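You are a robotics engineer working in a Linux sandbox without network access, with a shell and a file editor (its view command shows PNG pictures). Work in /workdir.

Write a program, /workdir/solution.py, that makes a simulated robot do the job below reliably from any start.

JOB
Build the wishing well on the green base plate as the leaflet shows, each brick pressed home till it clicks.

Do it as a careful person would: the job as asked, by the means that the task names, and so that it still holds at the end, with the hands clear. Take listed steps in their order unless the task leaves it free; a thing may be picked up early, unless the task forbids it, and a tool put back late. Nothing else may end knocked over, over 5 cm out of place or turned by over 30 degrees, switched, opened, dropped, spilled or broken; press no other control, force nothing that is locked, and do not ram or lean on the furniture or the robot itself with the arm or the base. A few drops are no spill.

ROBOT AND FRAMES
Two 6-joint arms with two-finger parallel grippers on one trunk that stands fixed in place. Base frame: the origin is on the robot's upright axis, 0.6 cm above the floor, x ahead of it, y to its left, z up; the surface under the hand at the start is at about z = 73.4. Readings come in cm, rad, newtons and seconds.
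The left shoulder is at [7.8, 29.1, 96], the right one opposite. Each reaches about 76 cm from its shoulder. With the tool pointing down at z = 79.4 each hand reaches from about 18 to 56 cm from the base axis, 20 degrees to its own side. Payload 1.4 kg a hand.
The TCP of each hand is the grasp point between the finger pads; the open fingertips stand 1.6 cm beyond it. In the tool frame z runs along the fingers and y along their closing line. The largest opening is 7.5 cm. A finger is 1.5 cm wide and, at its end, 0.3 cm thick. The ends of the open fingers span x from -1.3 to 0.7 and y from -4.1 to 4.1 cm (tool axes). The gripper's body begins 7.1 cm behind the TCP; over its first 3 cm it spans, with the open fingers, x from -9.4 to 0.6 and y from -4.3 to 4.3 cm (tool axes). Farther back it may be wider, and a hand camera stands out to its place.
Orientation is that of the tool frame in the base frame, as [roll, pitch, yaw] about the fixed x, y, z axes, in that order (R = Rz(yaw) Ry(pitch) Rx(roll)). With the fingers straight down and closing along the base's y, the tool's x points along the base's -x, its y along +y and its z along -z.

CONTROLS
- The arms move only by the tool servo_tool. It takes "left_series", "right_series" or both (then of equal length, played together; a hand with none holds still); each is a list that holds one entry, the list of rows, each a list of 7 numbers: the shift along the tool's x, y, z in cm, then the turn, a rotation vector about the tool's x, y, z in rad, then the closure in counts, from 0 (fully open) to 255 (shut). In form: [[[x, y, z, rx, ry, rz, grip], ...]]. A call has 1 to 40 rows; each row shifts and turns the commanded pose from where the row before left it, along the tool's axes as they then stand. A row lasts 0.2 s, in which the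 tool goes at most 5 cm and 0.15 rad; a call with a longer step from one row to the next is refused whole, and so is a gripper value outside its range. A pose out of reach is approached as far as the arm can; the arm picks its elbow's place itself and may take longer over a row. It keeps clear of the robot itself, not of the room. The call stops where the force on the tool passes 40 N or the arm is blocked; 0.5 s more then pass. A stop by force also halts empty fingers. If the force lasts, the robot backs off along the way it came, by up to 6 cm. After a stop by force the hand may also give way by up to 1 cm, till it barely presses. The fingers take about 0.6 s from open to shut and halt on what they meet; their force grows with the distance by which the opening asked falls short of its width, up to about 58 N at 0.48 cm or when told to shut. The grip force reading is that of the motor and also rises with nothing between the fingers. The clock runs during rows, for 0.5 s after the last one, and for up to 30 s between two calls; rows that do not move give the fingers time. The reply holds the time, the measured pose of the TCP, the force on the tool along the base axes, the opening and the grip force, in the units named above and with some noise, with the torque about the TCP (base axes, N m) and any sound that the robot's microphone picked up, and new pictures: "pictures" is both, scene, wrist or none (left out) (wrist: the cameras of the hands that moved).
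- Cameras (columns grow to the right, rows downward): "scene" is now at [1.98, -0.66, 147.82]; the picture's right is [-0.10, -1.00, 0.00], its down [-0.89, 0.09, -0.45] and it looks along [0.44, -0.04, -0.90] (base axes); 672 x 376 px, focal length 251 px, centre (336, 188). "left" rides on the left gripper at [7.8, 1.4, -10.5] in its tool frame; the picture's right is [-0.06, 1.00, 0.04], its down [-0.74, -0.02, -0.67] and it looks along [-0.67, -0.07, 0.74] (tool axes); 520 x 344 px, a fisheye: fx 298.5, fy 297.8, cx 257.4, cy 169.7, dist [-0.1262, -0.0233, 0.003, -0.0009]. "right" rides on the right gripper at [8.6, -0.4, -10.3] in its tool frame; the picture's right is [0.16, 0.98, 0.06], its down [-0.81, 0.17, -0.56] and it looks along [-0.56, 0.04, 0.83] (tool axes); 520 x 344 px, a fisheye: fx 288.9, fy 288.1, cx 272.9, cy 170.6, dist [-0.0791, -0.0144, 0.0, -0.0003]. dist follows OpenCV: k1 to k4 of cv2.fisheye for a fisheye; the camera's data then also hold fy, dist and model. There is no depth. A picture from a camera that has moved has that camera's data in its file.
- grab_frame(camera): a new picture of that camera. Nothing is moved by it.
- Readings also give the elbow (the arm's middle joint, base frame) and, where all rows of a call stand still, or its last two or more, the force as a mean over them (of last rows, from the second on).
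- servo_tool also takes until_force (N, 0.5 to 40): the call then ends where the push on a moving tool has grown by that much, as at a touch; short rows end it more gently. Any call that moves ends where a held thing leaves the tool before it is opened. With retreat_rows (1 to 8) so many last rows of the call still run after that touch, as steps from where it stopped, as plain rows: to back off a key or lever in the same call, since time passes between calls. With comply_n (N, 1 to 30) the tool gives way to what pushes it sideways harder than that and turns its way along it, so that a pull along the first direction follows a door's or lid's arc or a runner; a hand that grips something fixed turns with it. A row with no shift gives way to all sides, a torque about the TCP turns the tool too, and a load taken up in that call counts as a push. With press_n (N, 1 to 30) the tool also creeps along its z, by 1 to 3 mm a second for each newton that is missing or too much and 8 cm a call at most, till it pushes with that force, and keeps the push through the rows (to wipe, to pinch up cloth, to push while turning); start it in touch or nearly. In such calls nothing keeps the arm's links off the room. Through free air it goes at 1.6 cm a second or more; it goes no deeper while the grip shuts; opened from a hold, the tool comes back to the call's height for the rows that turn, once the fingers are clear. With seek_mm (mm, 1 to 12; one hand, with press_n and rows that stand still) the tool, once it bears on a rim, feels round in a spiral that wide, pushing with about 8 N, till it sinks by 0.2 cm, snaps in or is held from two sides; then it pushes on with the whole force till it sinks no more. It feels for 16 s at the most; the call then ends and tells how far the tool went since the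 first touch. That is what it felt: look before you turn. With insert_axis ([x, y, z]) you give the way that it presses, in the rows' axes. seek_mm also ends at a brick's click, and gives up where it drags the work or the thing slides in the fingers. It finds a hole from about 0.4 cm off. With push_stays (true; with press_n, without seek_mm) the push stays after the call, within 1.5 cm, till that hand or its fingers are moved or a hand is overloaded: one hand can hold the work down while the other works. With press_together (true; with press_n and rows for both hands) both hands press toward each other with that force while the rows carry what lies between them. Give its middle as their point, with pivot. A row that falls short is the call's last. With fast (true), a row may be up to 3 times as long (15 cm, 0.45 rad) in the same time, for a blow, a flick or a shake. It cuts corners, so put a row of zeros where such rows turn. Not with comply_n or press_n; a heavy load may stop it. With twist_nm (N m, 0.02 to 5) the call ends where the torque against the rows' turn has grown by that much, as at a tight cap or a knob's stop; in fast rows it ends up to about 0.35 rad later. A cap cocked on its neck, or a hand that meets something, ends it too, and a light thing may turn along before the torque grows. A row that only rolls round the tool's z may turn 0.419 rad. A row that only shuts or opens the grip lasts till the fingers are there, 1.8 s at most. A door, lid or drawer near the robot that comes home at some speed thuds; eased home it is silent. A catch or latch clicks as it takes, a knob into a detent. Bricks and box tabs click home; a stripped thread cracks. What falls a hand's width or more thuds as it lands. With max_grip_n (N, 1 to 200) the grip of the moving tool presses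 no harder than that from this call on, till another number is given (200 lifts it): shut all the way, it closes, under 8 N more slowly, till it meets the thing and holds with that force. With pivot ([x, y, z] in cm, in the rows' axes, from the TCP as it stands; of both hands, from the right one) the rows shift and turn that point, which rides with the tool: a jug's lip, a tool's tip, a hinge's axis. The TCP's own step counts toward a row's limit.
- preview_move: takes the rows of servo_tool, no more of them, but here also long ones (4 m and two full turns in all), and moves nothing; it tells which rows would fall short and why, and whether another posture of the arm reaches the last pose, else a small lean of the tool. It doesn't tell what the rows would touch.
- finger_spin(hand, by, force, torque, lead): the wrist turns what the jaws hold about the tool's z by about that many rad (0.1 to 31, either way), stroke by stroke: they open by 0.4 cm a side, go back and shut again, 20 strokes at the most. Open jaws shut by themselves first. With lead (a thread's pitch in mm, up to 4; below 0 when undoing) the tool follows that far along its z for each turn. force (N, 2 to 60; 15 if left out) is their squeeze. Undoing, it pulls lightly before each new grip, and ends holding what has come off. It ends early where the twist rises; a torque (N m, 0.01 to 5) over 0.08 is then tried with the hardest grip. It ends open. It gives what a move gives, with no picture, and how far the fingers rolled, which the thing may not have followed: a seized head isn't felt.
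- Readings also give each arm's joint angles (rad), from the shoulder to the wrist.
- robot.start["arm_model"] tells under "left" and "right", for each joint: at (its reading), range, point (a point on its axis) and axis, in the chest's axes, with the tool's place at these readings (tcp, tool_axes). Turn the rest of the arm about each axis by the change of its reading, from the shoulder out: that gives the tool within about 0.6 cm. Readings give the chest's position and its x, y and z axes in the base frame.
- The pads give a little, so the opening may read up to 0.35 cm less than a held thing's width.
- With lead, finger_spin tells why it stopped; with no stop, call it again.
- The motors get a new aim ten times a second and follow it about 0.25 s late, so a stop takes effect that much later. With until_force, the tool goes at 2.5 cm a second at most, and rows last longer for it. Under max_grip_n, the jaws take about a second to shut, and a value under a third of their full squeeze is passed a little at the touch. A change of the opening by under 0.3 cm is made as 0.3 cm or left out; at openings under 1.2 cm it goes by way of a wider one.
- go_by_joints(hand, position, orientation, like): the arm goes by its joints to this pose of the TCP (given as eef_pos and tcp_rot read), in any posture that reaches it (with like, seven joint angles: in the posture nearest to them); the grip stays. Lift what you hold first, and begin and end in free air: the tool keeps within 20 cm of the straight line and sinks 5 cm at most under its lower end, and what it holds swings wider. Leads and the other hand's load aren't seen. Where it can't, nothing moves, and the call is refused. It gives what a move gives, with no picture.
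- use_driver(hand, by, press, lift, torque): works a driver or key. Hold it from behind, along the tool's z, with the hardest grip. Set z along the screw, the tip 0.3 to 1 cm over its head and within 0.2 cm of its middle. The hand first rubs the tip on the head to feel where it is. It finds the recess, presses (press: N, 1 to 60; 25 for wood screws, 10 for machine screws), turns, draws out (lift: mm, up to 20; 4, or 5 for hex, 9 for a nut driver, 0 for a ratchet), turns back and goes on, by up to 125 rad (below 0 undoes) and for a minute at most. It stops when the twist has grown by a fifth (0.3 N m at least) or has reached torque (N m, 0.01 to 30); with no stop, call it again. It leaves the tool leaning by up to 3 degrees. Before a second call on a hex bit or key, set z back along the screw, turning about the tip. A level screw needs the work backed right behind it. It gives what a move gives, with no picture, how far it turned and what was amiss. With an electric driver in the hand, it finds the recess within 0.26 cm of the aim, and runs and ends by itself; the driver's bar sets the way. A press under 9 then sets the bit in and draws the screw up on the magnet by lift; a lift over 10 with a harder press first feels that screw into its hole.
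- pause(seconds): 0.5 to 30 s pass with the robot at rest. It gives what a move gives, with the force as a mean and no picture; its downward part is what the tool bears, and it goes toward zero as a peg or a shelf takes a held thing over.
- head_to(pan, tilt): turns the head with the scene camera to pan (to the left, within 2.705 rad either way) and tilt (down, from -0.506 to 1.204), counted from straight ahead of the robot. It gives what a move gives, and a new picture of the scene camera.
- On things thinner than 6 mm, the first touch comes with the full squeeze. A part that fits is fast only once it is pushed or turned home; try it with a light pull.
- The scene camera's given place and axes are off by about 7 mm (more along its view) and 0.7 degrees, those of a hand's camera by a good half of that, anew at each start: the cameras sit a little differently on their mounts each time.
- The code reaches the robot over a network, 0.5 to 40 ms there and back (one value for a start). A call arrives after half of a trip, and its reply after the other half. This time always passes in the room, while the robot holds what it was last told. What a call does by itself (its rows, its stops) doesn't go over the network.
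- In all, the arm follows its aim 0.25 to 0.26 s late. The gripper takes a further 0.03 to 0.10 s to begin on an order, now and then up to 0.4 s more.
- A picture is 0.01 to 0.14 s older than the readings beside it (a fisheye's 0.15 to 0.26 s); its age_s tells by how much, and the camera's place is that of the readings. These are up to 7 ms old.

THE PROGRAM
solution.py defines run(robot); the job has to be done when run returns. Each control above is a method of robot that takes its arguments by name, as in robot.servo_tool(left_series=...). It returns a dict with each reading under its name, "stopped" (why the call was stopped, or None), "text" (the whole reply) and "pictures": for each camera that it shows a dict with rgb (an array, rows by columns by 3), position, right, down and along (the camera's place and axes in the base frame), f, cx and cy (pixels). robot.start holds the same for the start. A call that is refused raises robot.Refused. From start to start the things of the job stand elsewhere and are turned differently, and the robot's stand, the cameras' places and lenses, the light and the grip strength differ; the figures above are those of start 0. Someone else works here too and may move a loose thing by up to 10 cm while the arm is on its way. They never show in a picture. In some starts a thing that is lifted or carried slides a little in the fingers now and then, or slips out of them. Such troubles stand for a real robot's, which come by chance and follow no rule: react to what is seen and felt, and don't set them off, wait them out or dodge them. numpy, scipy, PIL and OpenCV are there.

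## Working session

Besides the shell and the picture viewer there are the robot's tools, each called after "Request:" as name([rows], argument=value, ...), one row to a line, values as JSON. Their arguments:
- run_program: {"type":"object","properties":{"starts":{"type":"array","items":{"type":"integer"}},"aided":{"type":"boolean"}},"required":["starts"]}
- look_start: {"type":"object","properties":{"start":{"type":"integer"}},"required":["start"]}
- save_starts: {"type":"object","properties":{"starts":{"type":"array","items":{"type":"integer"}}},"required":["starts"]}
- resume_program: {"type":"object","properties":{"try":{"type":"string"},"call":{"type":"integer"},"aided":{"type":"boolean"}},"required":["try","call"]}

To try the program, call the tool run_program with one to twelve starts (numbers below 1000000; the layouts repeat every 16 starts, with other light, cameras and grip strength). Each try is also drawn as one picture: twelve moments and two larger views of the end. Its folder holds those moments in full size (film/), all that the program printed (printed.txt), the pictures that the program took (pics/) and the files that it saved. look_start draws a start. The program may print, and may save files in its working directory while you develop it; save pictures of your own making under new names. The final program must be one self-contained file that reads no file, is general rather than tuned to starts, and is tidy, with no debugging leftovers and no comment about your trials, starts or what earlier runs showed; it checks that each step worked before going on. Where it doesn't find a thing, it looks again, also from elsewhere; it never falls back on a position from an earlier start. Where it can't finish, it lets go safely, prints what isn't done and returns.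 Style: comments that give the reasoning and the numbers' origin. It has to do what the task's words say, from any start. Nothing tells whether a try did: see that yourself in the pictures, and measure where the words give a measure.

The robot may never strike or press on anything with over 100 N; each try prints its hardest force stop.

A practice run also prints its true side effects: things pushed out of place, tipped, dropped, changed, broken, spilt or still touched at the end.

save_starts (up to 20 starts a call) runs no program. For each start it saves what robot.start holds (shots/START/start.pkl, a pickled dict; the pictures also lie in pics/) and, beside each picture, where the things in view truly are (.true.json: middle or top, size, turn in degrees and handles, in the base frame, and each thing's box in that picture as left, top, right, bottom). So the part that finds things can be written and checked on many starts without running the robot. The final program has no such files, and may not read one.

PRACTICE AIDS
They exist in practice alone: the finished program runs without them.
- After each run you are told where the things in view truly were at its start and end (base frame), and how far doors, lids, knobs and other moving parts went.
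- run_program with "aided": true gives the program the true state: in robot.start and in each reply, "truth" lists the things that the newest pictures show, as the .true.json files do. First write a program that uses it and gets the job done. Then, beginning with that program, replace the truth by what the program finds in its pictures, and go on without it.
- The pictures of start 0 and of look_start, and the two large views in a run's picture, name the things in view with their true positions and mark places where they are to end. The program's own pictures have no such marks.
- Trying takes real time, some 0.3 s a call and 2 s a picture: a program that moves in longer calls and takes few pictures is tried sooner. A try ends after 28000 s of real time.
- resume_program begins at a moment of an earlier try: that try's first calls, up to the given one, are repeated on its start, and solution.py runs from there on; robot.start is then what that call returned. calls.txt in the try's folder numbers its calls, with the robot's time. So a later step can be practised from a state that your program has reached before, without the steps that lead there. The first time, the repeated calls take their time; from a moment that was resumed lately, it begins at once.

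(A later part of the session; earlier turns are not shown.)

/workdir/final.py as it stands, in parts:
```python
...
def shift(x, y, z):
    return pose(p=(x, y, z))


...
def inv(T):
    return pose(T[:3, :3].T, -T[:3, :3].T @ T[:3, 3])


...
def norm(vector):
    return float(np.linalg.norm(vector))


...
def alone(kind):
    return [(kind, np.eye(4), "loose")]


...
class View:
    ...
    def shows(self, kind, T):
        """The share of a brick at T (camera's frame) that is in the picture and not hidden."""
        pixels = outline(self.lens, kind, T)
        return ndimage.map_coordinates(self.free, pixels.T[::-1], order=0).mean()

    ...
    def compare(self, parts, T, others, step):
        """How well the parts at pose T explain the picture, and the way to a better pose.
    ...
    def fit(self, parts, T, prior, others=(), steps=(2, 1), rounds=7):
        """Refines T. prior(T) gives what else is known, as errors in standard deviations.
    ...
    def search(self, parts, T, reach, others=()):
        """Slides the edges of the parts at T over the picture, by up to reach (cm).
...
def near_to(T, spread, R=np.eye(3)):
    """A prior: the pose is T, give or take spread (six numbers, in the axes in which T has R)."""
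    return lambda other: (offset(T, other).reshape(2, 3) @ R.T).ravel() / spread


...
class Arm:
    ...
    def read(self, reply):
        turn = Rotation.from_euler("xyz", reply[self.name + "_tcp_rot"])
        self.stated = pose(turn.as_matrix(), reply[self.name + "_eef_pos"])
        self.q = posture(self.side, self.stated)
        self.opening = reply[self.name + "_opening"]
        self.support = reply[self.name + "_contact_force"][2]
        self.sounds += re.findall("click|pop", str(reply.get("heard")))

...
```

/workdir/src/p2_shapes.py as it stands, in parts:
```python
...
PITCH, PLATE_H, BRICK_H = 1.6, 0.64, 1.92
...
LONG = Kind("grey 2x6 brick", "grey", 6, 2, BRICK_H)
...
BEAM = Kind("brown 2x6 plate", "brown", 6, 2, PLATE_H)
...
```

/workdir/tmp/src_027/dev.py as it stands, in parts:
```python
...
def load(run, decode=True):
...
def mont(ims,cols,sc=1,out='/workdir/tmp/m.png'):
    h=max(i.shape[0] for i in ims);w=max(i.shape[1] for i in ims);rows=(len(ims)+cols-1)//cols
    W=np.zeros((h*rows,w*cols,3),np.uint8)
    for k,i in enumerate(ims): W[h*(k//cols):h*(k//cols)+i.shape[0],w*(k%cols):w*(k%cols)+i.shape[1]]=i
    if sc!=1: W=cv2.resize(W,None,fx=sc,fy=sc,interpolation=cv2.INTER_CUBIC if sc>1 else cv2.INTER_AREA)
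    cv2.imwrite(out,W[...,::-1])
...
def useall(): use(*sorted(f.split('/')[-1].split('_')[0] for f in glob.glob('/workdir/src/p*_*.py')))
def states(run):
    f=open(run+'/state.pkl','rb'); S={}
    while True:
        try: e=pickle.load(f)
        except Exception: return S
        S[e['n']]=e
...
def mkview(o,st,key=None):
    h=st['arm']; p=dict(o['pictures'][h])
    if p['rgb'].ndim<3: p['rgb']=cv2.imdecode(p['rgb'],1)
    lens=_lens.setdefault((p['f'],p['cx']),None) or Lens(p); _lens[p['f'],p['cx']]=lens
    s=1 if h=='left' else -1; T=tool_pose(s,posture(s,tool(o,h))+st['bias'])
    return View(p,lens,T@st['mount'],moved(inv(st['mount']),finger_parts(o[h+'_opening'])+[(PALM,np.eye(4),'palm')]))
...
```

```bash
cd /workdir && awk '$1>=60 && $1<=420' runs/028_start84/exp.txt | cut -c1-190 | grep -v "^ *[0-9]* *hover\|sweep" | head -150
```

```text
 61   grasp right 10 0 cost 6.0 seat
 63   refine [ 1.2  0.2 -0.6| 0.1  0.1 -0.2] 0.93
 66   ground 0.03 F 4.6 True
 67   refine [ 1.1  0.9 -0.2| 0.3  0.2 -0.0] 0.89
 72   shut [-1.1  0.0 -0.3|-0.0 -0.4 -0.0] 3.06
 74   load [-1.6  0.1 -1.7| 0.1 -0.1  0.2] m0.69
 76    miss [-1.2  1.0 18.1| 0.9  0.5 -0.6] hand [ 0.8 -0.2 -1.1| 0.3 -0.1  0.1] m0.69
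 78    miss [ 0.5 -2.2 10.2|-0.4 -0.1  0.2] hand [-0.1  0.0  0.1| 0.0 -0.1 -0.0] m0.67
 84    miss [-0.2 -0.4  3.1|-0.2 -0.5  0.3] hand [ 0.0  0.0 -0.1|-0.5  0.0 -0.4] m0.63
 84     rests [-0.3  0.   3.6]
 86    slide 0 0.8 [ 1.7  0.2 -0.3]
 88    miss [-0.2 -0.4  3.1| 0.2 -0.4  0.2] hand [ 0.0 -0.0 -0.1|-0.0  0.0 -0.0] m0.62
 88     rests [-0.2 -0.2  3.3]
 92    check [-0.2 -0.1  3.3| 0.1 -0.6  0.2] rawz 3.2 m0.91 []
100       !  heard: click
100    press 25 ['click'] [-1.6 -0.3 -8.6]
104    check [-0.1 -0.1  0.0| 0.1 -0.6  0.4] rawz -0.3 m0.85 ['click']
106 STEP 3 grey 2x6 brick t=252 cost 7.2 [54.59 31.26 74.39]
109   grasp left 10 0 cost 7.2 [39.05  2.43 73.6 ]
111   refine [-0.4 -0.4  0.3| 0.1 -0.2  0.1] 0.60
115   down 0.69 F 1.0 False
116   refine [ 1.3  0.6  0.0| 0.0  0.1  0.1] 0.53
119   shut [-0.5  0.0  1.2|-0.0 -0.1 -0.0] 3.06
121   load [-0.2  0.1 -0.4|-0.5  0.2 -0.1] m0.50
128   set down [ 0.7  0.1 -1.1|-0.1  0.1 -0.2]
131 STEP 3 grey 2x6 brick t=302 cost 1.4 [39.07  2.36 74.45]
135   grasp right 10 0 cost 1.4 seat
137   refine [ 0.3  0.1  0.1|-0.3 -0.2 -0.0] 0.59
141   down 1.06 F 0.2 False
142   refine [-0.5  0.3 -0.1| 0.3 -0.0 -0.2] 0.57
145   shut [ 0.3  0.0  0.3| 0.0 -0.0  0.0] 3.05
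147   load [ 0.4 -0.1 -0.5|-0.2  0.1  0.4] m0.60
149    miss [ 0.6 -0.4 26.8|-0.3 -0.2  0.4] hand [ 0.2 -0.0 -0.3| 0.4  0.2 -0.1] m0.64
151    miss [-1.1 -3.1 12.3|-0.6  0.1  0.1] hand [ 0.1 -0.0 -0.1| 0.2 -0.0 -0.0] m0.64
155    miss [-0.3 -3.7  4.1|-0.1 -0.0  0.1] hand [-0.0 -0.0  0.0|-0.0 -0.3 -0.0] m0.63
155     rests [-0.4 -3.7  4.2]
158    slide 0 1.2 [ 0.7  6.3 -0.8]
160    miss [ 0.0 -0.4  3.7| 0.1  0.4 -0.1] hand [-0.0  0.0  0.0|-0.1 -0.1  0.0] m0.63
160     rests [ 0.1 -0.4  3.6]
163    press 23 [] [-1.1 -0.9 -5.7]
169    check [ 0.1 -0.3  3.0| 0.3 -0.2 -0.1] rawz 3.3 m0.69 []
178    press 36 [] [ -3.9  -1.3 -19.5]
183    well sure 1.04 jump 2.1
183    check [-0.0 -0.5  2.1|-0.9  2.8 -0.0] rawz 2.7 m0.62 []
189    press 36 [] [ -6.7  -2.9 -16. ]
194    check [-0.1 -0.3  1.2| 2.5 -0.2 -0.1] rawz 1.5 m0.60 []
201    press 36 [] [ -5.5  -0.7 -16. ]
206    check [-0.1 -0.3  0.6|-0.5  0.7 -0.0] rawz 0.9 m0.64 []
213       !  heard: click
213    press 25 ['click'] [-1.5  0.1 -4.5]
218    check [-0.1 -0.5  0.0|-0.8  0.2 -0.0] rawz 0.6 m0.68 ['click']
218 STEP 3 grey 2x6 brick t=424 cost 10.0 [ 65.27 -43.77  74.84]
220   grasp right 30 -12 cost 10.0 [ 58.72 -37.98  74.1 ]
222   refine [-0.5  1.0  1.4|-0.4 -0.2 -0.1] 0.60
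226   down 0.95 F 0.2 False
227   refine [-0.6  0.2 -0.5| 0.3 -0.1  0.2] 0.64
234   shut [ 3.7  0.0  2.3|-0.0  0.4 -0.0] 3.02
236   load [-0.8 -0.1 -0.4| 0.9 -0.0  0.4] m0.58
243   set down [ 3.0 -0.9 -1.7|-0.1 -0.8 -0.1]
246 STEP 3 grey 2x6 brick t=457 cost 1.7 [ 59.01 -38.11  74.89]
248 TROUBLE the grey 2x6 brick is not where it was
251 STEP 3 grey 2x6 brick t=466 cost 1.7 [ 59.05 -38.26  74.96]
253   grasp right 20 0 cost 1.7 seat
255   refine [-0.1  0.1 -0.2| 0.2 -0.1 -0.0] 0.51
259   down 1.09 F -0.9 False
260   refine [ 0.4  1.1  0.4| 0.3  0.1 -0.0] 0.54
265   shut [ 2.1  0.0  1.9|-0.0  0.2  0.0] 3.02
267   load [ 0.3 -0.0 -0.3| 0.5  0.2  0.2] m0.55
269    miss [ 1.7 -0.5 38.5| 1.4 -0.8 -0.0] hand [ 0.4 -0.1 -0.6| 0.5  0.3 -0.3] m0.53
271    miss [ 1.3 -3.5 16.8| 1.1 -2.4  0.8] hand [ 1.7  0.3  0.4| 0.6  2.8 -0.8] m0.46
273    miss [ 3.9 -3.6 11.5|-0.6 -3.3  0.3] hand [ 1.8  0.2  0.5|-0.5  2.8  0.0] m0.45
275    miss [-2.0 -1.1 18.1|-0.1  0.2 -0.2] hand [-0.2  0.2  0.3| 0.1 -0.2 -0.3] m0.43
280    miss [ 2.6 -3.9  9.0|-1.3 -0.8  0.0] hand [ 0.5 -0.2 -0.9|-0.9  1.0  0.7] m0.46
280     rests [ 2.6 -3.9  9. ]
285    slide 0 2.3 [-5.7  5.9  1.1]
288    miss [-3.1 -1.6  8.6|-0.4  1.2  0.5] hand [-1.4  0.1  1.6|-0.8  0.2 -0.1] m0.46
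288     rests [-3.1 -1.6  8.6]
289    slide 0 0.4 [ 8.7  0.6 -2.9]
294    miss [ 2.2 -1.1  4.1|-0.1 -0.4  1.5] hand [-1.0  0.2  1.1|-0.0  1.0 -0.2] m0.47
294     rests [ 2.3 -1.   4.2]
299    slide 0 2.3 [-7.2  5.8  1.5]
301    miss [ 2.0 -0.9  5.4| 0.0  1.1  1.2] hand [-0.1  0.0 -0.0|-0.4  0.1  0.1] m0.46
301     rests [ 0.1 -1.1  4.2]
303    slide 0 0.8 [ 2.9  3.1 -1.3]
305    miss [ 2.0 -0.6  4.1| 0.4 -0.3  1.0] hand [ 0.0  0.0  0.1| 0.2  0.1 -0.1] m0.46
305     rests [ 2.1 -0.6  4.2]
310    slide 0 2.3 [-5.6  4.2  1.2]
312    miss [ 1.8 -0.8  5.6| 0.1  1.4  1.1] hand [-0.2 -0.1 -0.4|-0.1 -0.5  0.1] m0.46
312     rests [-0.4 -1.   4.2]
313    slide 0 0.4 [ 4.   2.6 -1.1]
315    miss [ 1.8 -0.8  3.8| 0.4 -0.4  1.2] hand [ 0.1  0.2  0.5| 0.2  0.5 -0.3] m0.45
315     rests [ 2.3 -0.7  4.2]
320    slide 0 2.3 [-6.  4.  1.]
322    miss [ 1.4 -0.4  5.8| 1.0  2.0  0.8] hand [-0.4 -0.3 -1.1| 0.6 -1.2  0.2] m0.45
322     rests [ 2.3 -0.3  6.4]
327    slide 0 2.3 [-4.2 -9.8 -0.4]
330    well sure 1.01 jump 0.8
330    miss [ 1.4 -0.8  5.2|-1.3  1.3  1.4] hand [-0.1 -0.0 -0.1|-0.0 -0.2  0.0] m0.45
330     rests [-0.2 -1.   4.2]
331    slide 0 0.4 [ 3.2  2.5 -1.1]
333    miss [ 1.3 -0.2  4.3| 0.5  0.3  0.7] hand [-0.0 -0.2 -0.5| 0.6 -0.5 -0.0] m0.47
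333     rests [ 0.3 -0.3  3.6]
336    press 23 [] [ -6.8  -1.8 -10.2]
342    check [ 0.2  0.1  3.0| 0.2  0.5 -0.1] rawz 3.4 m0.53 []
351    press 36 [] [-10.7  -3.5 -16. ]
356    check [ 0.1  0.2  2.7|-0.1  2.4 -0.1] rawz 3.0 m0.56 []
365    press 36 [] [ -8.4  -1.8 -20. ]
370    check [ 0.1  0.0  0.3| 0.6 -1.1 -0.1] rawz 1.1 m0.54 []
379       !  heard: click
379    press 36 ['click'] [ -9.6  -2.7 -14.7]
384    check [ 0.1 -0.1  0.0| 0.0 -0.0 -0.0] rawz 0.4 m0.57 ['click']
384 STEP 4 grey 2x2 brick t=657 cost 1.5 [46.85 -5.13 74.62]
386   grasp right 10 0 cost 1.5 seat
388   refine [-0.1 -0.8 -0.5| 0.2  0.1 -0.4] 0.73
391   down 0.88 F 0.3 False
392   refine [ 0.3 -0.0  0.6| 0.2  0.1  0.1] 0.65
395   shut [-1.8 -0.0 -1.0|-0.0 -0.2  0.0] 3.06
397   load [ 0.1  0.1 -0.4|-0.1  0.1  0.2] m0.55
399    miss [ 1.3  7.0 35.8| 0.3  0.7  0.1] hand [ 0.3 -0.1 -0.5| 0.1  0.5 -0.3] m0.55
401    miss [-0.4  2.7 29.3|-0.1  0.0 -0.2] hand [ 0.1  0.0 -0.1|-0.1  0.1  0.1] m0.58
408    miss [-0.2  2.4  4.5| 0.3 -0.8 -0.2] hand [ 0.1 -0.1 -0.3|-0.0 -0.7  0.2] m0.34
408     rests [0.1 2.4 4.2]
410    slide 0 0.8 [ 0.2 -3.8 -1.1]
412    miss [-0.6 -0.1  3.7| 0.1 -0.2 -0.4] hand [ 0.5 -0.0 -0.5| 0.0  0.2  0.3] m0.28
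412     rests [-0.2 -0.   3.3]
414       !  heard: click
414    press 16 ['click'] [-0.9 -0.3 -5.9]
419    check [-0.0  0.4  0.3| 1.1 -0.4 -0.0] rawz 0.0 m0.35 ['click']
419 STEP 4 grey 2x2 brick t=698 cost 2.3 [ 50.77 -46.22  75.05]
```

```bash
cd /workdir && cat show.sh; cat src/dev.py; cat tmp/ov.py
```

```text
#!/bin/bash
# show.sh run from to
grep -v "mount\|^ \[\|heard" /workdir/runs/$1/exp.txt | awk -v a=$2 -v b=$3 '$1>=a && $1<=b' | sed 's/ hand \[.*\] m/ m/; s/  */ /g; s/\[ /[/' | cut -c1-${4:-130}
import pickle, numpy as np, cv2, glob, sys
np.set_printoptions(precision=2,suppress=True,linewidth=200)
def load(run, decode=True):
    if isinstance(run,int) or str(run).isdigit(): run=glob.glob(f'/workdir/runs/{int(run):03d}_*')[0]
    f=open(run+'/log.pkl','rb'); L=[]
    while True:
        try: e=pickle.load(f)
        except Exception: break
        if decode:
            for p in e[3].get('pictures',{}).values(): p['rgb']=cv2.imdecode(p['rgb'],1)
        L.append(e)
    return L
def extra(o):
    return [l for l in o['text'].split('\n') if not l.startswith(('left_','right_','chest','head','time_s','left joints','right joints','stops so'))]
def mont(ims,cols,sc=1,out='/workdir/tmp/m.png'):
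    h=max(i.shape[0] for i in ims);w=max(i.shape[1] for i in ims);rows=(len(ims)+cols-1)//cols
    W=np.zeros((h*rows,w*cols,3),np.uint8)
    for k,i in enumerate(ims): W[h*(k//cols):h*(k//cols)+i.shape[0],w*(k%cols):w*(k%cols)+i.shape[1]]=i
    if sc!=1: W=cv2.resize(W,None,fx=sc,fy=sc,interpolation=cv2.INTER_CUBIC if sc>1 else cv2.INTER_AREA)
    cv2.imwrite(out,W[...,::-1])
import time
def use(*names):
    for n in names: exec(compile(open(glob.glob(f'/workdir/src/{n}_*.py')[0]).read(),glob.glob(f'/workdir/src/{n}_*.py')[0],'exec'),globals())
def tool(o,h): return pose(Rotation.from_euler('xyz',o[h+'_tcp_rot']).as_matrix(),o[h+'_eef_pos'])
def overlay(view,parts,crop=None,Z=3,size=None):
    """zoomed picture with thin model edges; rotated by 180 for hand cameras"""
    import copy
    if crop is None: lo,hi=view.window(parts[:1],1,15)
    else: lo,hi=np.array(crop[:2]),np.array(crop[2:])
    if size is not None:
        c=(lo+hi)//2; size=np.array(size); lo=np.clip(c-size//2,0,np.array(view.lens.size)-size); hi=lo+size
    L=copy.copy(view.lens); L.tables={}; L.focal=L.focal*Z; L.centre=(L.centre-lo+.5)*Z-.5; L.size=tuple((hi-lo)*Z)
    r,c=np.mgrid[:L.size[1],:L.size[0]]; L.tables[1]=(np.float32(L.rays(np.stack([c,r],-1))),None)
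    im=cv2.resize(view.rgb[lo[1]:hi[1],lo[0]:hi[0]],None,fx=Z,fy=Z,interpolation=cv2.INTER_CUBIC)
    if parts:
        lab=Drawing(L,1,(0,0,*L.size),parts).label
        e=np.zeros(lab.shape,bool); e[1:]|=lab[1:]!=lab[:-1]; e[:,1:]|=lab[:,1:]!=lab[:,:-1]
        im[e]=im[e]*.4+np.array([255,40,40])*.6
    return im[::-1,::-1].copy() if view.lens.size[0]<600 else im
def kind_of(name):
    for k,K in (('green',BASE),('tile',TILE),('grey two-by-six',LONG),('grey',GREY),('white',WHITE),('pink',PINK),('brown',BEAM),('sloped',SLOPE),('purple',PURPLE),('yellow',YELLOW)):
        if k in name: return K
def true_pose(t): return pose(rot_z(t['yaw']*DEG),[*t['centre'][:2],t['centre'][2]-kind_of(t['name']).top/2])
def scat(x,y,c=None,W=380,H=280,title=''):
    x=np.asarray(x,float);y=np.asarray(y,float)
    im=np.full((H,W,3),255,np.uint8); x0,x1,y0,y1=min(x.min(),0),max(x.max(),0),min(y.min(),0),max(y.max(),0)
    X=lambda v:int(20+(v-x0)/(x1-x0+1e-9)*(W-40)); Y=lambda v:int(H-20-(v-y0)/(y1-y0+1e-9)*(H-50))
    cv2.line(im,(X(0),0),(X(0),H),(200,200,200));cv2.line(im,(0,Y(0)),(W,Y(0)),(200,200,200))
    cols=[(220,0,0),(0,150,0),(0,0,230),(200,150,0),(160,0,200),(0,170,170),(0,0,0),(128,128,128)]
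    for i in range(len(x)): cv2.circle(im,(X(x[i]),Y(y[i])),2,cols[int(c[i])%8] if c is not None else (0,0,0),-1)
    cv2.putText(im,'%s x %.3g..%.3g y %.3g..%.3g'%(title,x0,x1,y0,y1),(4,14),0,.42,(0,0,0)); return im
def scenes():
    """(name, picture, truth) of scene pictures with parked arms, then of the starts"""
    import json; out=[]
    for run in sorted(glob.glob('/workdir/runs/007_*'))+['/workdir/runs/010_start%d'%s for s in(0,3,8)]:
        L=load(run,False); o=[o for n,c,k,o in L if c=='head_to'][0]; p=o['pictures']['scene']; p['rgb']=cv2.imdecode(p['rgb'],1)
        T=list(o['truth']); T+=[t for e in L for t in e[3].get('truth',[]) if 'yellow' in t['name']][:1]
        out.append((run[-7:],p,T))
    for s in range(16):
        out.append((str(s),pickle.load(open(f'/workdir/shots/{s}/start.pkl','rb'))['pictures']['scene'],json.load(open(f'/workdir/shots/{s}/pics/000_scene.true.json'))['things']))
    return out
def log(*a): print(*a)
def fmt(d): return '[%4.1f %4.1f %4.1f|%4.1f %4.1f %4.1f]'%(*d[:3]*10,*np.degrees(d[3:]))
def useall(): use(*sorted(f.split('/')[-1].split('_')[0] for f in glob.glob('/workdir/src/p*_*.py')))
def states(run):
    f=open(run+'/state.pkl','rb'); S={}
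    while True:
        try: e=pickle.load(f)
        except Exception: return S
        S[e['n']]=e
_lens={}
def mkview(o,st,key=None):
    h=st['arm']; p=dict(o['pictures'][h])
    if p['rgb'].ndim<3: p['rgb']=cv2.imdecode(p['rgb'],1)
    lens=_lens.setdefault((p['f'],p['cx']),None) or Lens(p); _lens[p['f'],p['cx']]=lens
    s=1 if h=='left' else -1; T=tool_pose(s,posture(s,tool(o,h))+st['bias'])
    return View(p,lens,T@st['mount'],moved(inv(st['mount']),finger_parts(o[h+'_opening'])+[(PALM,np.eye(4),'palm')]))
def mktray(st):
    t=Tray.__new__(Tray); t.frame,t.half=st['tray']; return t

def snap(run,n=0):
    import io
    K={k.name:k for k in globals().values() if isinstance(k,Kind)}
    class U(pickle.Unpickler):
        def persistent_load(s,p):
            if p[0]=='lens':
                l=Lens.__new__(Lens); l.__dict__=pickle.loads(p[1]); return l
            return K[p[1]] if p[0]=='kind' else None if p[0]=='robot' else globals()[p[1]]
    f=open('/workdir/runs/'+run+'/snaps.pkl','rb')
    while True:
        k,b=pickle.load(f)
        if k>=n: return U(io.BytesIO(b)).load()
_VERB=1
import sys
exec(open('src/dev.py').read()); useall()
K={k.name:k for k in globals().values() if isinstance(k,Kind)}
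ims=[]; cacheL={}
for spec in sys.argv[1:]:
    run,ns=spec.split(':'); run=glob.glob('runs/'+run)[0]
    L={e[0]:e for e in load(run,False)}; S=states(run); keys=sorted(S)
    for n in map(int,ns.split(',')):
        st=S[n]; nx=S[keys[min(keys.index(n)+1,len(keys)-1)]]
        v=mkview(L[n][3],st); C=inv(v.camera)
        parts=list(v.hand[:4])+[(K[k],C@nx['plate']@T,i) for i,(k,T) in enumerate(st['well'])]+[(K[k],C@T,100+i) for i,(k,T) in enumerate(st['stock']) if (C@T)[2,3]>5]
        if st['load'] and nx['load']: parts.append((K[nx['load'][0]],inv(st['mount'])@nx['load'][1],'l'))
        c=v.lens.project(apply(inv(st['mount']),[0.5,0,1.8])).astype(int); lo=np.clip(c-[100,90],0,[320,164])
        ims.append(overlay(v,parts,(*lo,*(lo+[200,180])),Z=2))
mont(ims,min(3,len(ims)))
```

```bash
cd /workdir && cat > tmp/raw.py <<'EOF'
exec(open('src/dev.py').read())
ims=[]
for spec in sys.argv[1:]:
    run,ns=spec.split(':'); run=glob.glob('runs/'+run)[0]
    L={e[0]:e for e in load(run,False)}
    for n in map(int,ns.split(',')):
        p=list(L[n][3]['pictures'].values())[0]; im=cv2.imdecode(p['rgb'],1)[::-1,::-1].copy(); cv2.putText(im,str(n),(5,20),0,.6,(255,0,0),2); ims.append(im)
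mont(ims,min(3,len(ims)))
EOF
python tmp/raw.py 028_start84:149,160,169,183,194,218
```

```text
(no output)
```

View /workdir/tmp/m.png

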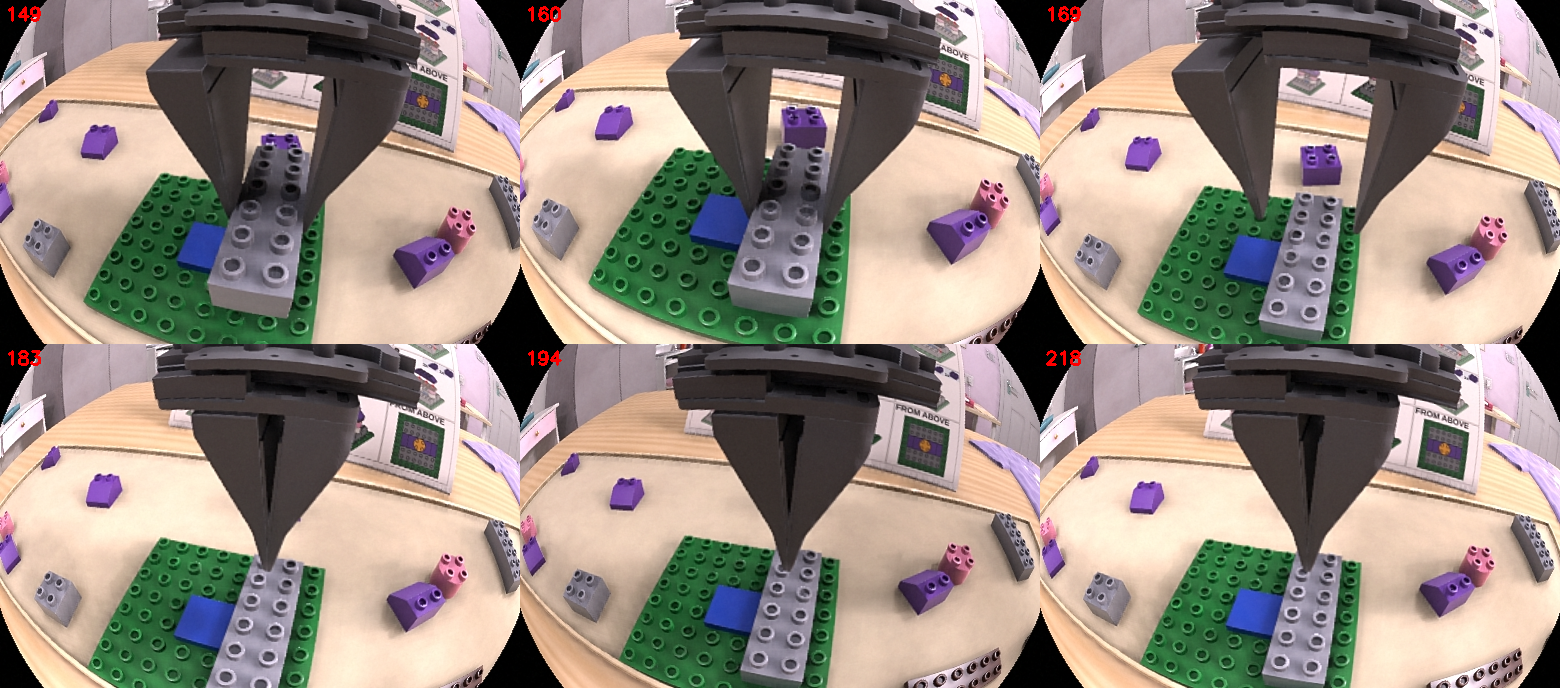

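```bash
cd /workdir && python tmp/raw.py 028_start84:248,251,253,255,260,267,269,342,384; sh show.sh 028_start84 243 256 250
```

```text
243 set down [3.0 -0.9 -1.7|-0.1 -0.8 -0.1]
246 STEP 3 grey 2x6 brick t=457 cost 1.7 [59.01 -38.11 74.89]
248 hover [('purple slope', 0.72, 1, array([-2.1, 8.7, -0. ])), ('brown 2x6 plate', 0.63, 1, array([0. , 0.1, 0.7])), ('pink round brick', 0.57, 0, array([0.9, 5.3, 0. ]))]
248 TROUBLE the grey 2x6 brick is not where it was
251 sweep [59. -38. 74.] 14 [(array([ 59., -38., 75.]), 0.66, 0)]
251 STEP 3 grey 2x6 brick t=466 cost 1.7 [59.05 -38.26 74.96]
253 hover [('purple slope', 0.72, 1, array([-2.2, 8.9, -0.1])), ('grey 2x6 brick', 0.5, 1, array([1.6, 0.1, -0. ])), ('pink round brick', 0.57, 1, array([ 1. , 5.5, -0.2]))]
253 grasp right 20 0 cost 1.7 seat
255 refine [-0.1 0.1 -0.2| 0.2 -0.1 -0.0] 0.51
```

View /workdir/tmp/m.png

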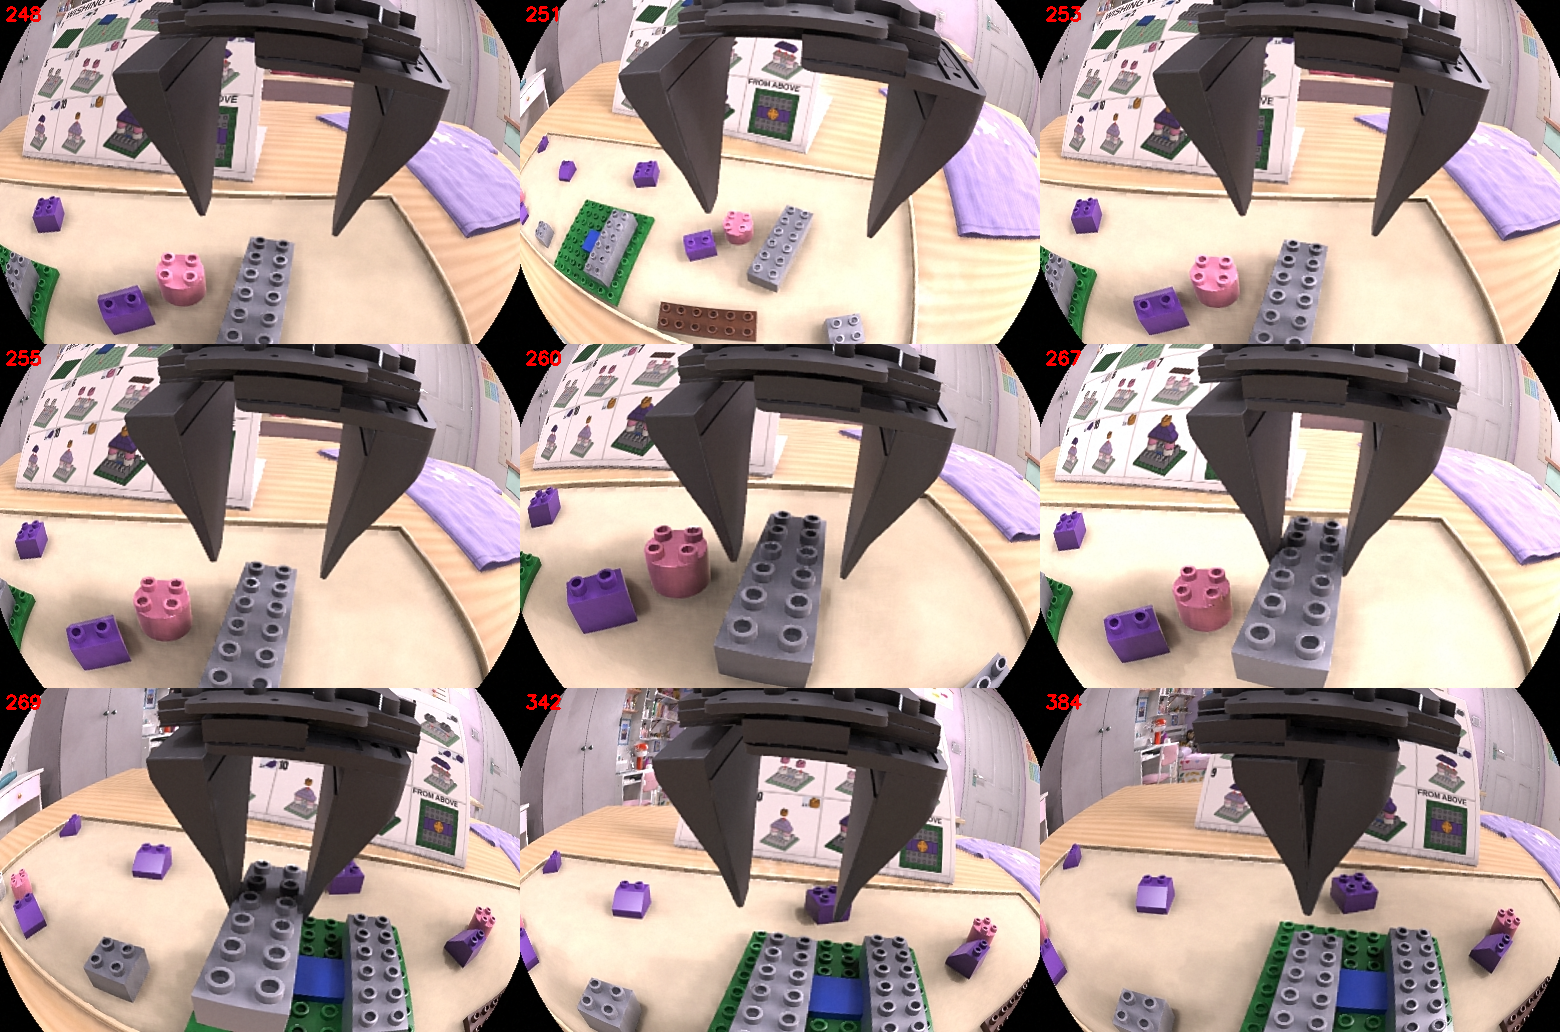

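```bash
cd /workdir && cat > tmp/stud.py <<'EOF'
exec(open('src/dev.py').read()); useall()
K={k.name:k for k in globals().values() if isinstance(k,Kind)}
out=[]
for run in sorted(sum([glob.glob('runs/'+a) for a in sys.argv[2:]],[])):
    L={e[0]:e for e in load(run,False)}; S=states(run); keys=sorted(S); kind=None; nref=0
    for l in open(run+'/exp.txt'):
        w=l.split()
        if len(w)<2: continue
        if w[1]=='STEP': kind=LONG if 'grey 2x6' in l else BEAM if 'brown' in l else None; nref=0; nchk=0
        if kind is None or w[1] not in('refine','load','check'): continue
        n=int(w[0]); st=S[n]; nx=S[keys[min(keys.index(n)+1,len(keys)-1)]]; v=mkview(L[n][3],st); C=inv(v.camera); others=v.hand; tag=w[1]; base=[]
        if w[1]=='refine':
            nref+=1; tag+=str(nref)
            tip=(v.camera@inv(st['mount']))[:3,3]
            c=[T for k,T in (nx if nref==1 else st)['stock'] if k==kind.name]
            if not c: continue
            T=C@min(c,key=lambda T:norm(T[:3,3]-tip))
        elif w[1]=='load':
            if not nx['load']: T=inv(st['mount'])@st['load'][1]
            else: T=inv(st['mount'])@nx['load'][1]
        else:
            nchk+=1
            if nchk>2: continue
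            tag+=str(nchk)
            fut=[S[k] for k in keys if len(S[k]['well'])>len(st['well'])]
            if not fut: continue
            seat=fut[0]['well'][-1][1]; P=C@nx['plate']; T=P@seat@shift(0,0,.25)
            base=[(K[k],P@X,i) for i,(k,X) in enumerate(st['well'])]; others=v.hand+base
        res=[]
        for s in(0,-1,1):
            T0=T@shift(s*PITCH,0,0)
            X,g=v.fit(alone(kind),T0,near_to(T0,[.3,.3,.2,.02,.02,.05]),others)
            m=v.search(alone(kind),X,0,v.hand)[0]
            gw=v.compare(base+[(kind,X,'l')],np.eye(4),v.hand,1)[0]-v.compare(base,np.eye(4),v.hand,1)[0] if base else g
            res.append((g,m,gw,v.shows(kind,X)))
        res=np.array(res); out.append((run[5:],n,kind.name,tag,res))
pickle.dump(out,open(sys.argv[1],'wb'))
EOF
export OMP_NUM_THREADS=1 OPENBLAS_NUM_THREADS=1
(timeout 550 python tmp/stud.py tmp/st1.pkl '028_start[67]*' &  timeout 550 python tmp/stud.py tmp/st2.pkl '028_start8*' '027_*'; wait)
cat > tmp/stud2.py <<'EOF'
import pickle,numpy as np
np.set_printoptions(precision=2,suppress=True,linewidth=200)
O=pickle.load(open('tmp/st1.pkl','rb'))+pickle.load(open('tmp/st2.pkl','rb'))
for kind in('grey','brown'):
  for tag in('refine1','refine2','load','check1','check2'):
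    E=[o for o in O if o[3]==tag and o[2].startswith(kind)]
    bad=[o for o in E if o[0]=='028_start84' and 250<o[1]<390]; E=[o for o in E if not any(o is b for b in bad)]
    print(kind,tag,len(E))
    for nm,f in(('g',lambda r:r[:,0]),('m',lambda r:r[:,1]),('gm',lambda r:r[:,0]*r[:,1]),('gw',lambda r:r[:,2]),('gwm',lambda r:r[:,2]*r[:,1])):
        if nm.startswith('gw') and tag[0]!='c': continue
        q=lambda o:f(o[4])[1:].max()/f(o[4])[0]
        r=np.sort([q(o) for o in E]); print('   ',nm,'median %.2f top'%np.median(r),r[-4:],'bad',np.array([q(o) for o in bad]))
EOF
python tmp/stud2.py
```

```text
grey refine1 54
    g median 0.68 top [0.78 0.81 0.82 0.84] bad [1.35]
    m median 0.74 top [0.83 0.83 0.83 0.83] bad [1.27]
    gm median 0.49 top [0.58 0.59 0.64 0.64] bad [1.72]
grey refine2 54
    g median 0.68 top [0.75 0.76 0.76 0.77] bad [2.1]
    m median 0.74 top [0.8  0.82 0.83 0.83] bad [1.36]
    gm median 0.48 top [0.54 0.54 0.54 0.56] bad [2.85]
grey load 54
    g median 0.68 top [0.76 0.77 0.89 1.  ] bad [1.56]
    m median 0.68 top [0.79 0.8  0.99 1.02] bad [1.2]
    gm median 0.43 top [0.5  0.51 0.91 0.99] bad [1.88]
grey check1 39
    g median 0.76 top [0.88 0.92 0.92 0.93] bad [1.17]
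    m median 0.74 top [0.79 0.8  0.8  0.8 ] bad [1.18]
    gm median 0.56 top [0.65 0.68 0.68 0.71] bad [1.38]
    gw median 0.54 top [0.67 0.67 0.68 0.7 ] bad [1.31]
    gwm median 0.39 top [0.48 0.52 0.54 0.55] bad [1.55]
grey check2 39
    g median 0.82 top [0.92 0.98 0.99 1.03] bad [1.]
    m median 0.78 top [0.85 0.86 0.89 0.96] bad [1.1]
    gm median 0.62 top [0.73 0.76 0.77 0.82] bad [1.1]
    gw median 0.64 top [0.72 0.74 0.74 0.88] bad [1.25]
    gwm median 0.47 top [0.59 0.61 0.66 0.85] bad [1.37]
brown refine1 20
    g median 0.71 top [0.77 0.77 0.78 0.85] bad []
    m median 0.71 top [0.79 0.79 0.82 0.83] bad []
    gm median 0.51 top [0.57 0.58 0.59 0.6 ] bad []
brown refine2 20
    g median 0.69 top [0.72 0.72 0.77 0.78] bad []
    m median 0.73 top [0.77 0.77 0.78 0.84] bad []
    gm median 0.47 top [0.52 0.53 0.55 0.55] bad []
brown load 20
    g median 0.72 top [0.74 0.75 0.77 0.78] bad []
    m median 0.67 top [0.71 0.71 0.71 0.8 ] bad []
    gm median 0.46 top [0.49 0.52 0.54 0.56] bad []
brown check1 20
    g median 0.78 top [0.81 0.81 0.85 0.89] bad []
    m median 0.73 top [0.79 0.8  0.8  0.81] bad []
    gm median 0.56 top [0.61 0.62 0.62 0.63] bad []
    gw median 0.65 top [0.7  0.71 0.72 0.73] bad []
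    gwm median 0.44 top [0.48 0.52 0.53 0.56] bad []
brown check2 7
    g median 0.87 top [0.87 0.94 0.98 0.99] bad []
    m median 0.75 top [0.75 0.79 0.81 0.87] bad []
    gm median 0.67 top [0.67 0.7  0.7  0.7 ] bad []
    gw median 0.72 top [0.72 0.73 0.74 0.74] bad []
    gwm median 0.45 top [0.45 0.53 0.58 0.58] bad []
```

```bash
cd /workdir && sh show.sh 028_start70 688 800 100; echo; sh show.sh 028_start75 890 1000 100
```

```text
688 check [0.2 -0.0 0.9|-0.3 -1.3 0.0] rawz -0.9 m0.51 ['click']
688 STEP 8 purple slope t=1005 cost 1.0 [58.01 5.93 74.91]
692 hover [('purple slope', 0.69, 1, array([-1.6, 5.9, 0.3])), ('purple slope', 0.75, 1, array([0.1,
692 grasp left 25 0 cost 1.0 seat
694 refine [0.1 0.1 -0.0| 0.4 -0.0 0.6] 0.73
699 down 0.30 F 0.0 False
700 refine [-0.2 -0.8 0.4| 0.1 -0.1 0.2] 0.60
703 shut [-1.5 0.0 -1.9|-0.0 -0.1 -0.0] 3.06
705 load [-0.3 -0.1 -0.3| 0.9 0.6 0.6] m0.63
707 miss [3.5 0.7 36.3| 0.2 0.9 0.6] m0.72
709 miss [4.5 -1.6 29.0| 0.4 0.1 -0.2] m0.71
719 miss [3.1 0.9 4.6| 0.5 -0.5 0.0] m0.51
719 rests [3.9 0.9 4.2]
723 slide 0 1.7 [-5.9 -0.8 -0.5]
725 miss [0.4 -0.4 4.7| 0.7 -0.0 0.2] m0.49
725 rests [1.3 -0.4 4.2]
728 slide 0 1.2 [-2.4 2.2 0.4]
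730 miss [0.1 -0.3 4.8| 0.9 0.1 0.3] m0.48
730 rests [1.2 -0.4 4.2]
734 slide 1 1.7 [-0.8 2.6 0.1]
736 miss [-0.1 -0.0 4.8| 0.8 0.1 0.3] m0.48
736 rests [1.1 -0.1 4.2]
741 slide 2 2.3 [-6.7 0.6 -0.8]
743 miss [-0.4 -0.4 4.6| 0.5 0.5 0.0] m0.49
743 rests [0.3 -0.5 4.2]
747 slide 0 1.7 [-2.3 3.1 -0.4]
749 miss [-0.3 -0.4 4.5| 0.6 0.4 -0.4] m0.49
749 rests [0.3 -0.5 4.2]
753 slide 1 1.7 [-1.1 2.8 -0.1]
755 miss [-0.3 -0.4 4.6| 0.8 -0.1 -0.3] m0.49
755 rests [0.5 -0.5 4.2]
761 slide 2 3 [-8.8 0.5 0.3]
763 miss [-0.7 -0.4 4.8| 0.3 1.1 0.2] m0.52
763 rests [0.4 -0.5 4.2]
765 miss [2.2 -0.6 8.4| 0.2 0.8 -0.3] m0.57
768 miss [1.8 -0.2 4.9| 0.4 -0.6 -0.2] m0.50
768 rests [3.1 -0.3 4.2]
771 slide 0 1.2 [-4.6 0.1 -0.6]
773 miss [-0.3 -1.2 4.7| 0.1 0.2 -0.5] m0.50
773 rests [0.6 -1.3 4.2]
776 slide 0 1.2 [-1.5 2.4 -0.1]
778 miss [-0.2 -1.1 4.6| 0.3 0.2 -0.7] m0.50
778 rests [0.6 -1.2 4.2]
782 slide 1 1.7 [-0.9 4. -0.4]
784 miss [-0.2 -0.5 4.6| 0.6 0.0 -0.7] m0.49
784 rests [0.5 -0.5 4.2]
787 slide 0 1.2 [-1.5 2.2 0.3]
787 TROUBLE the purple slope does not find its studs
795 set down [1.8 1.0 -1.3| 0.0 -0.5 0.0]
798 STEP 8 purple slope t=1135 cost 0.6 [39.77 22.41 75.21]
800 hover [('purple slope', 0.76, 1, array([0.3, 0. , -0.2]))]
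800 grasp left 20 0 cost 0.6 seat

890 check [0.2 -0.0 1.2| 0.2 1.4 -0.0] rawz 1.4 m0.53 ['click']
890 STEP 9 purple slope t=1326 cost 8.6 [50.6 -13.23 74. ]
893 hover [('purple slope', 0.79, 1, array([-0.1, 0. , 0.2]))]
893 grasp right 15 0 cost 0.3 seat
895 refine [1.2 -0.2 0.6|-0.1 -1.1 0.2] 0.79
900 down 0.45 F -0.2 False
901 refine [-0.1 -0.0 0.4| 0.5 0.8 0.5] 0.71
904 shut [-1.7 -0.0 -0.1|-0.0 -0.0 0.0] 3.08
906 load [-1.4 0.1 -0.0|-0.1 1.7 0.3] m0.47
908 miss [3.5 -3.2 41.8|-0.6 0.3 -0.6] m0.42
910 miss [3.3 0.7 28.1| 0.5 -0.3 0.5] m0.41
917 miss [3.4 1.7 4.1| 0.1 0.0 -0.1] m0.44
917 rests [3.3 1.7 4.2]
921 slide 0 1.7 [-4.5 -2.5 -0.2]
923 miss [0.6 0.4 4.4|-0.6 0.4 1.0] m0.46
923 rests [0.9 0.5 4.2]
927 slide 0 1.7 [-2.7 -1.9 -0.6]
929 miss [0.1 0.5 4.5|-1.0 0.2 1.5] m0.46
929 rests [0.4 0.5 4.2]
933 slide 1 1.7 [1.4 -3.4 0.6]
935 miss [0.5 0.2 4.7|-0.8 -0.6 0.6] m0.49
935 rests [1.2 0.3 4.2]
940 slide 0 2.3 [-3.6 -1.8 -0.4]
942 miss [-0.1 0.5 4.8|-0.7 0.3 1.3] m0.49
942 rests [0.7 0.6 4.2]
947 slide 1 2.3 [0.8 -5.2 0.1]
949 miss [0.4 0.3 4.7|-0.8 -0.3 0.5] m0.50
949 rests [1. 0.4 4.2]
954 slide 2 2.3 [-4.3 1.3 -0.1]
956 miss [-0.0 0.5 5.0|-0.4 -0.0 1.2] m0.52
956 rests [0.9 0.6 4.2]
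958 miss [4.1 3.3 16.2| 0.5 -0.8 -0.5] m0.40
962 miss [1.8 0.0 4.8|-0.4 0.5 1.0] m0.44
962 rests [2.5 0.2 4.2]
966 slide 0 1.7 [-3.9 0.4 -0.1]
968 miss [1.3 0.2 4.8|-0.1 -0.1 2.1] m0.48
968 rests [2. 0.3 4.2]
971 slide 1 1.2 [0.9 -3.2 0.3]
973 miss [1.2 -0.7 4.8| 0.3 -0.2 1.0] m0.44
973 rests [1.9 -0.6 4.2]
977 slide 0 1.7 [-2.7 2.4 0.3]
979 miss [0.3 -0.9 4.8|-0.1 -0.1 0.2] m0.49
979 rests [1. -0.8 4.2]
985 slide 0 3 [-1.8 2.5 0.1]
987 miss [-0.1 -0.6 4.8| 0.3 -0.2 -0.5] m0.51
987 rests [0.6 -0.5 4.2]
992 slide 1 2.3 [2. 6. 0.3]
992 TROUBLE the purple slope does not find its studs
```

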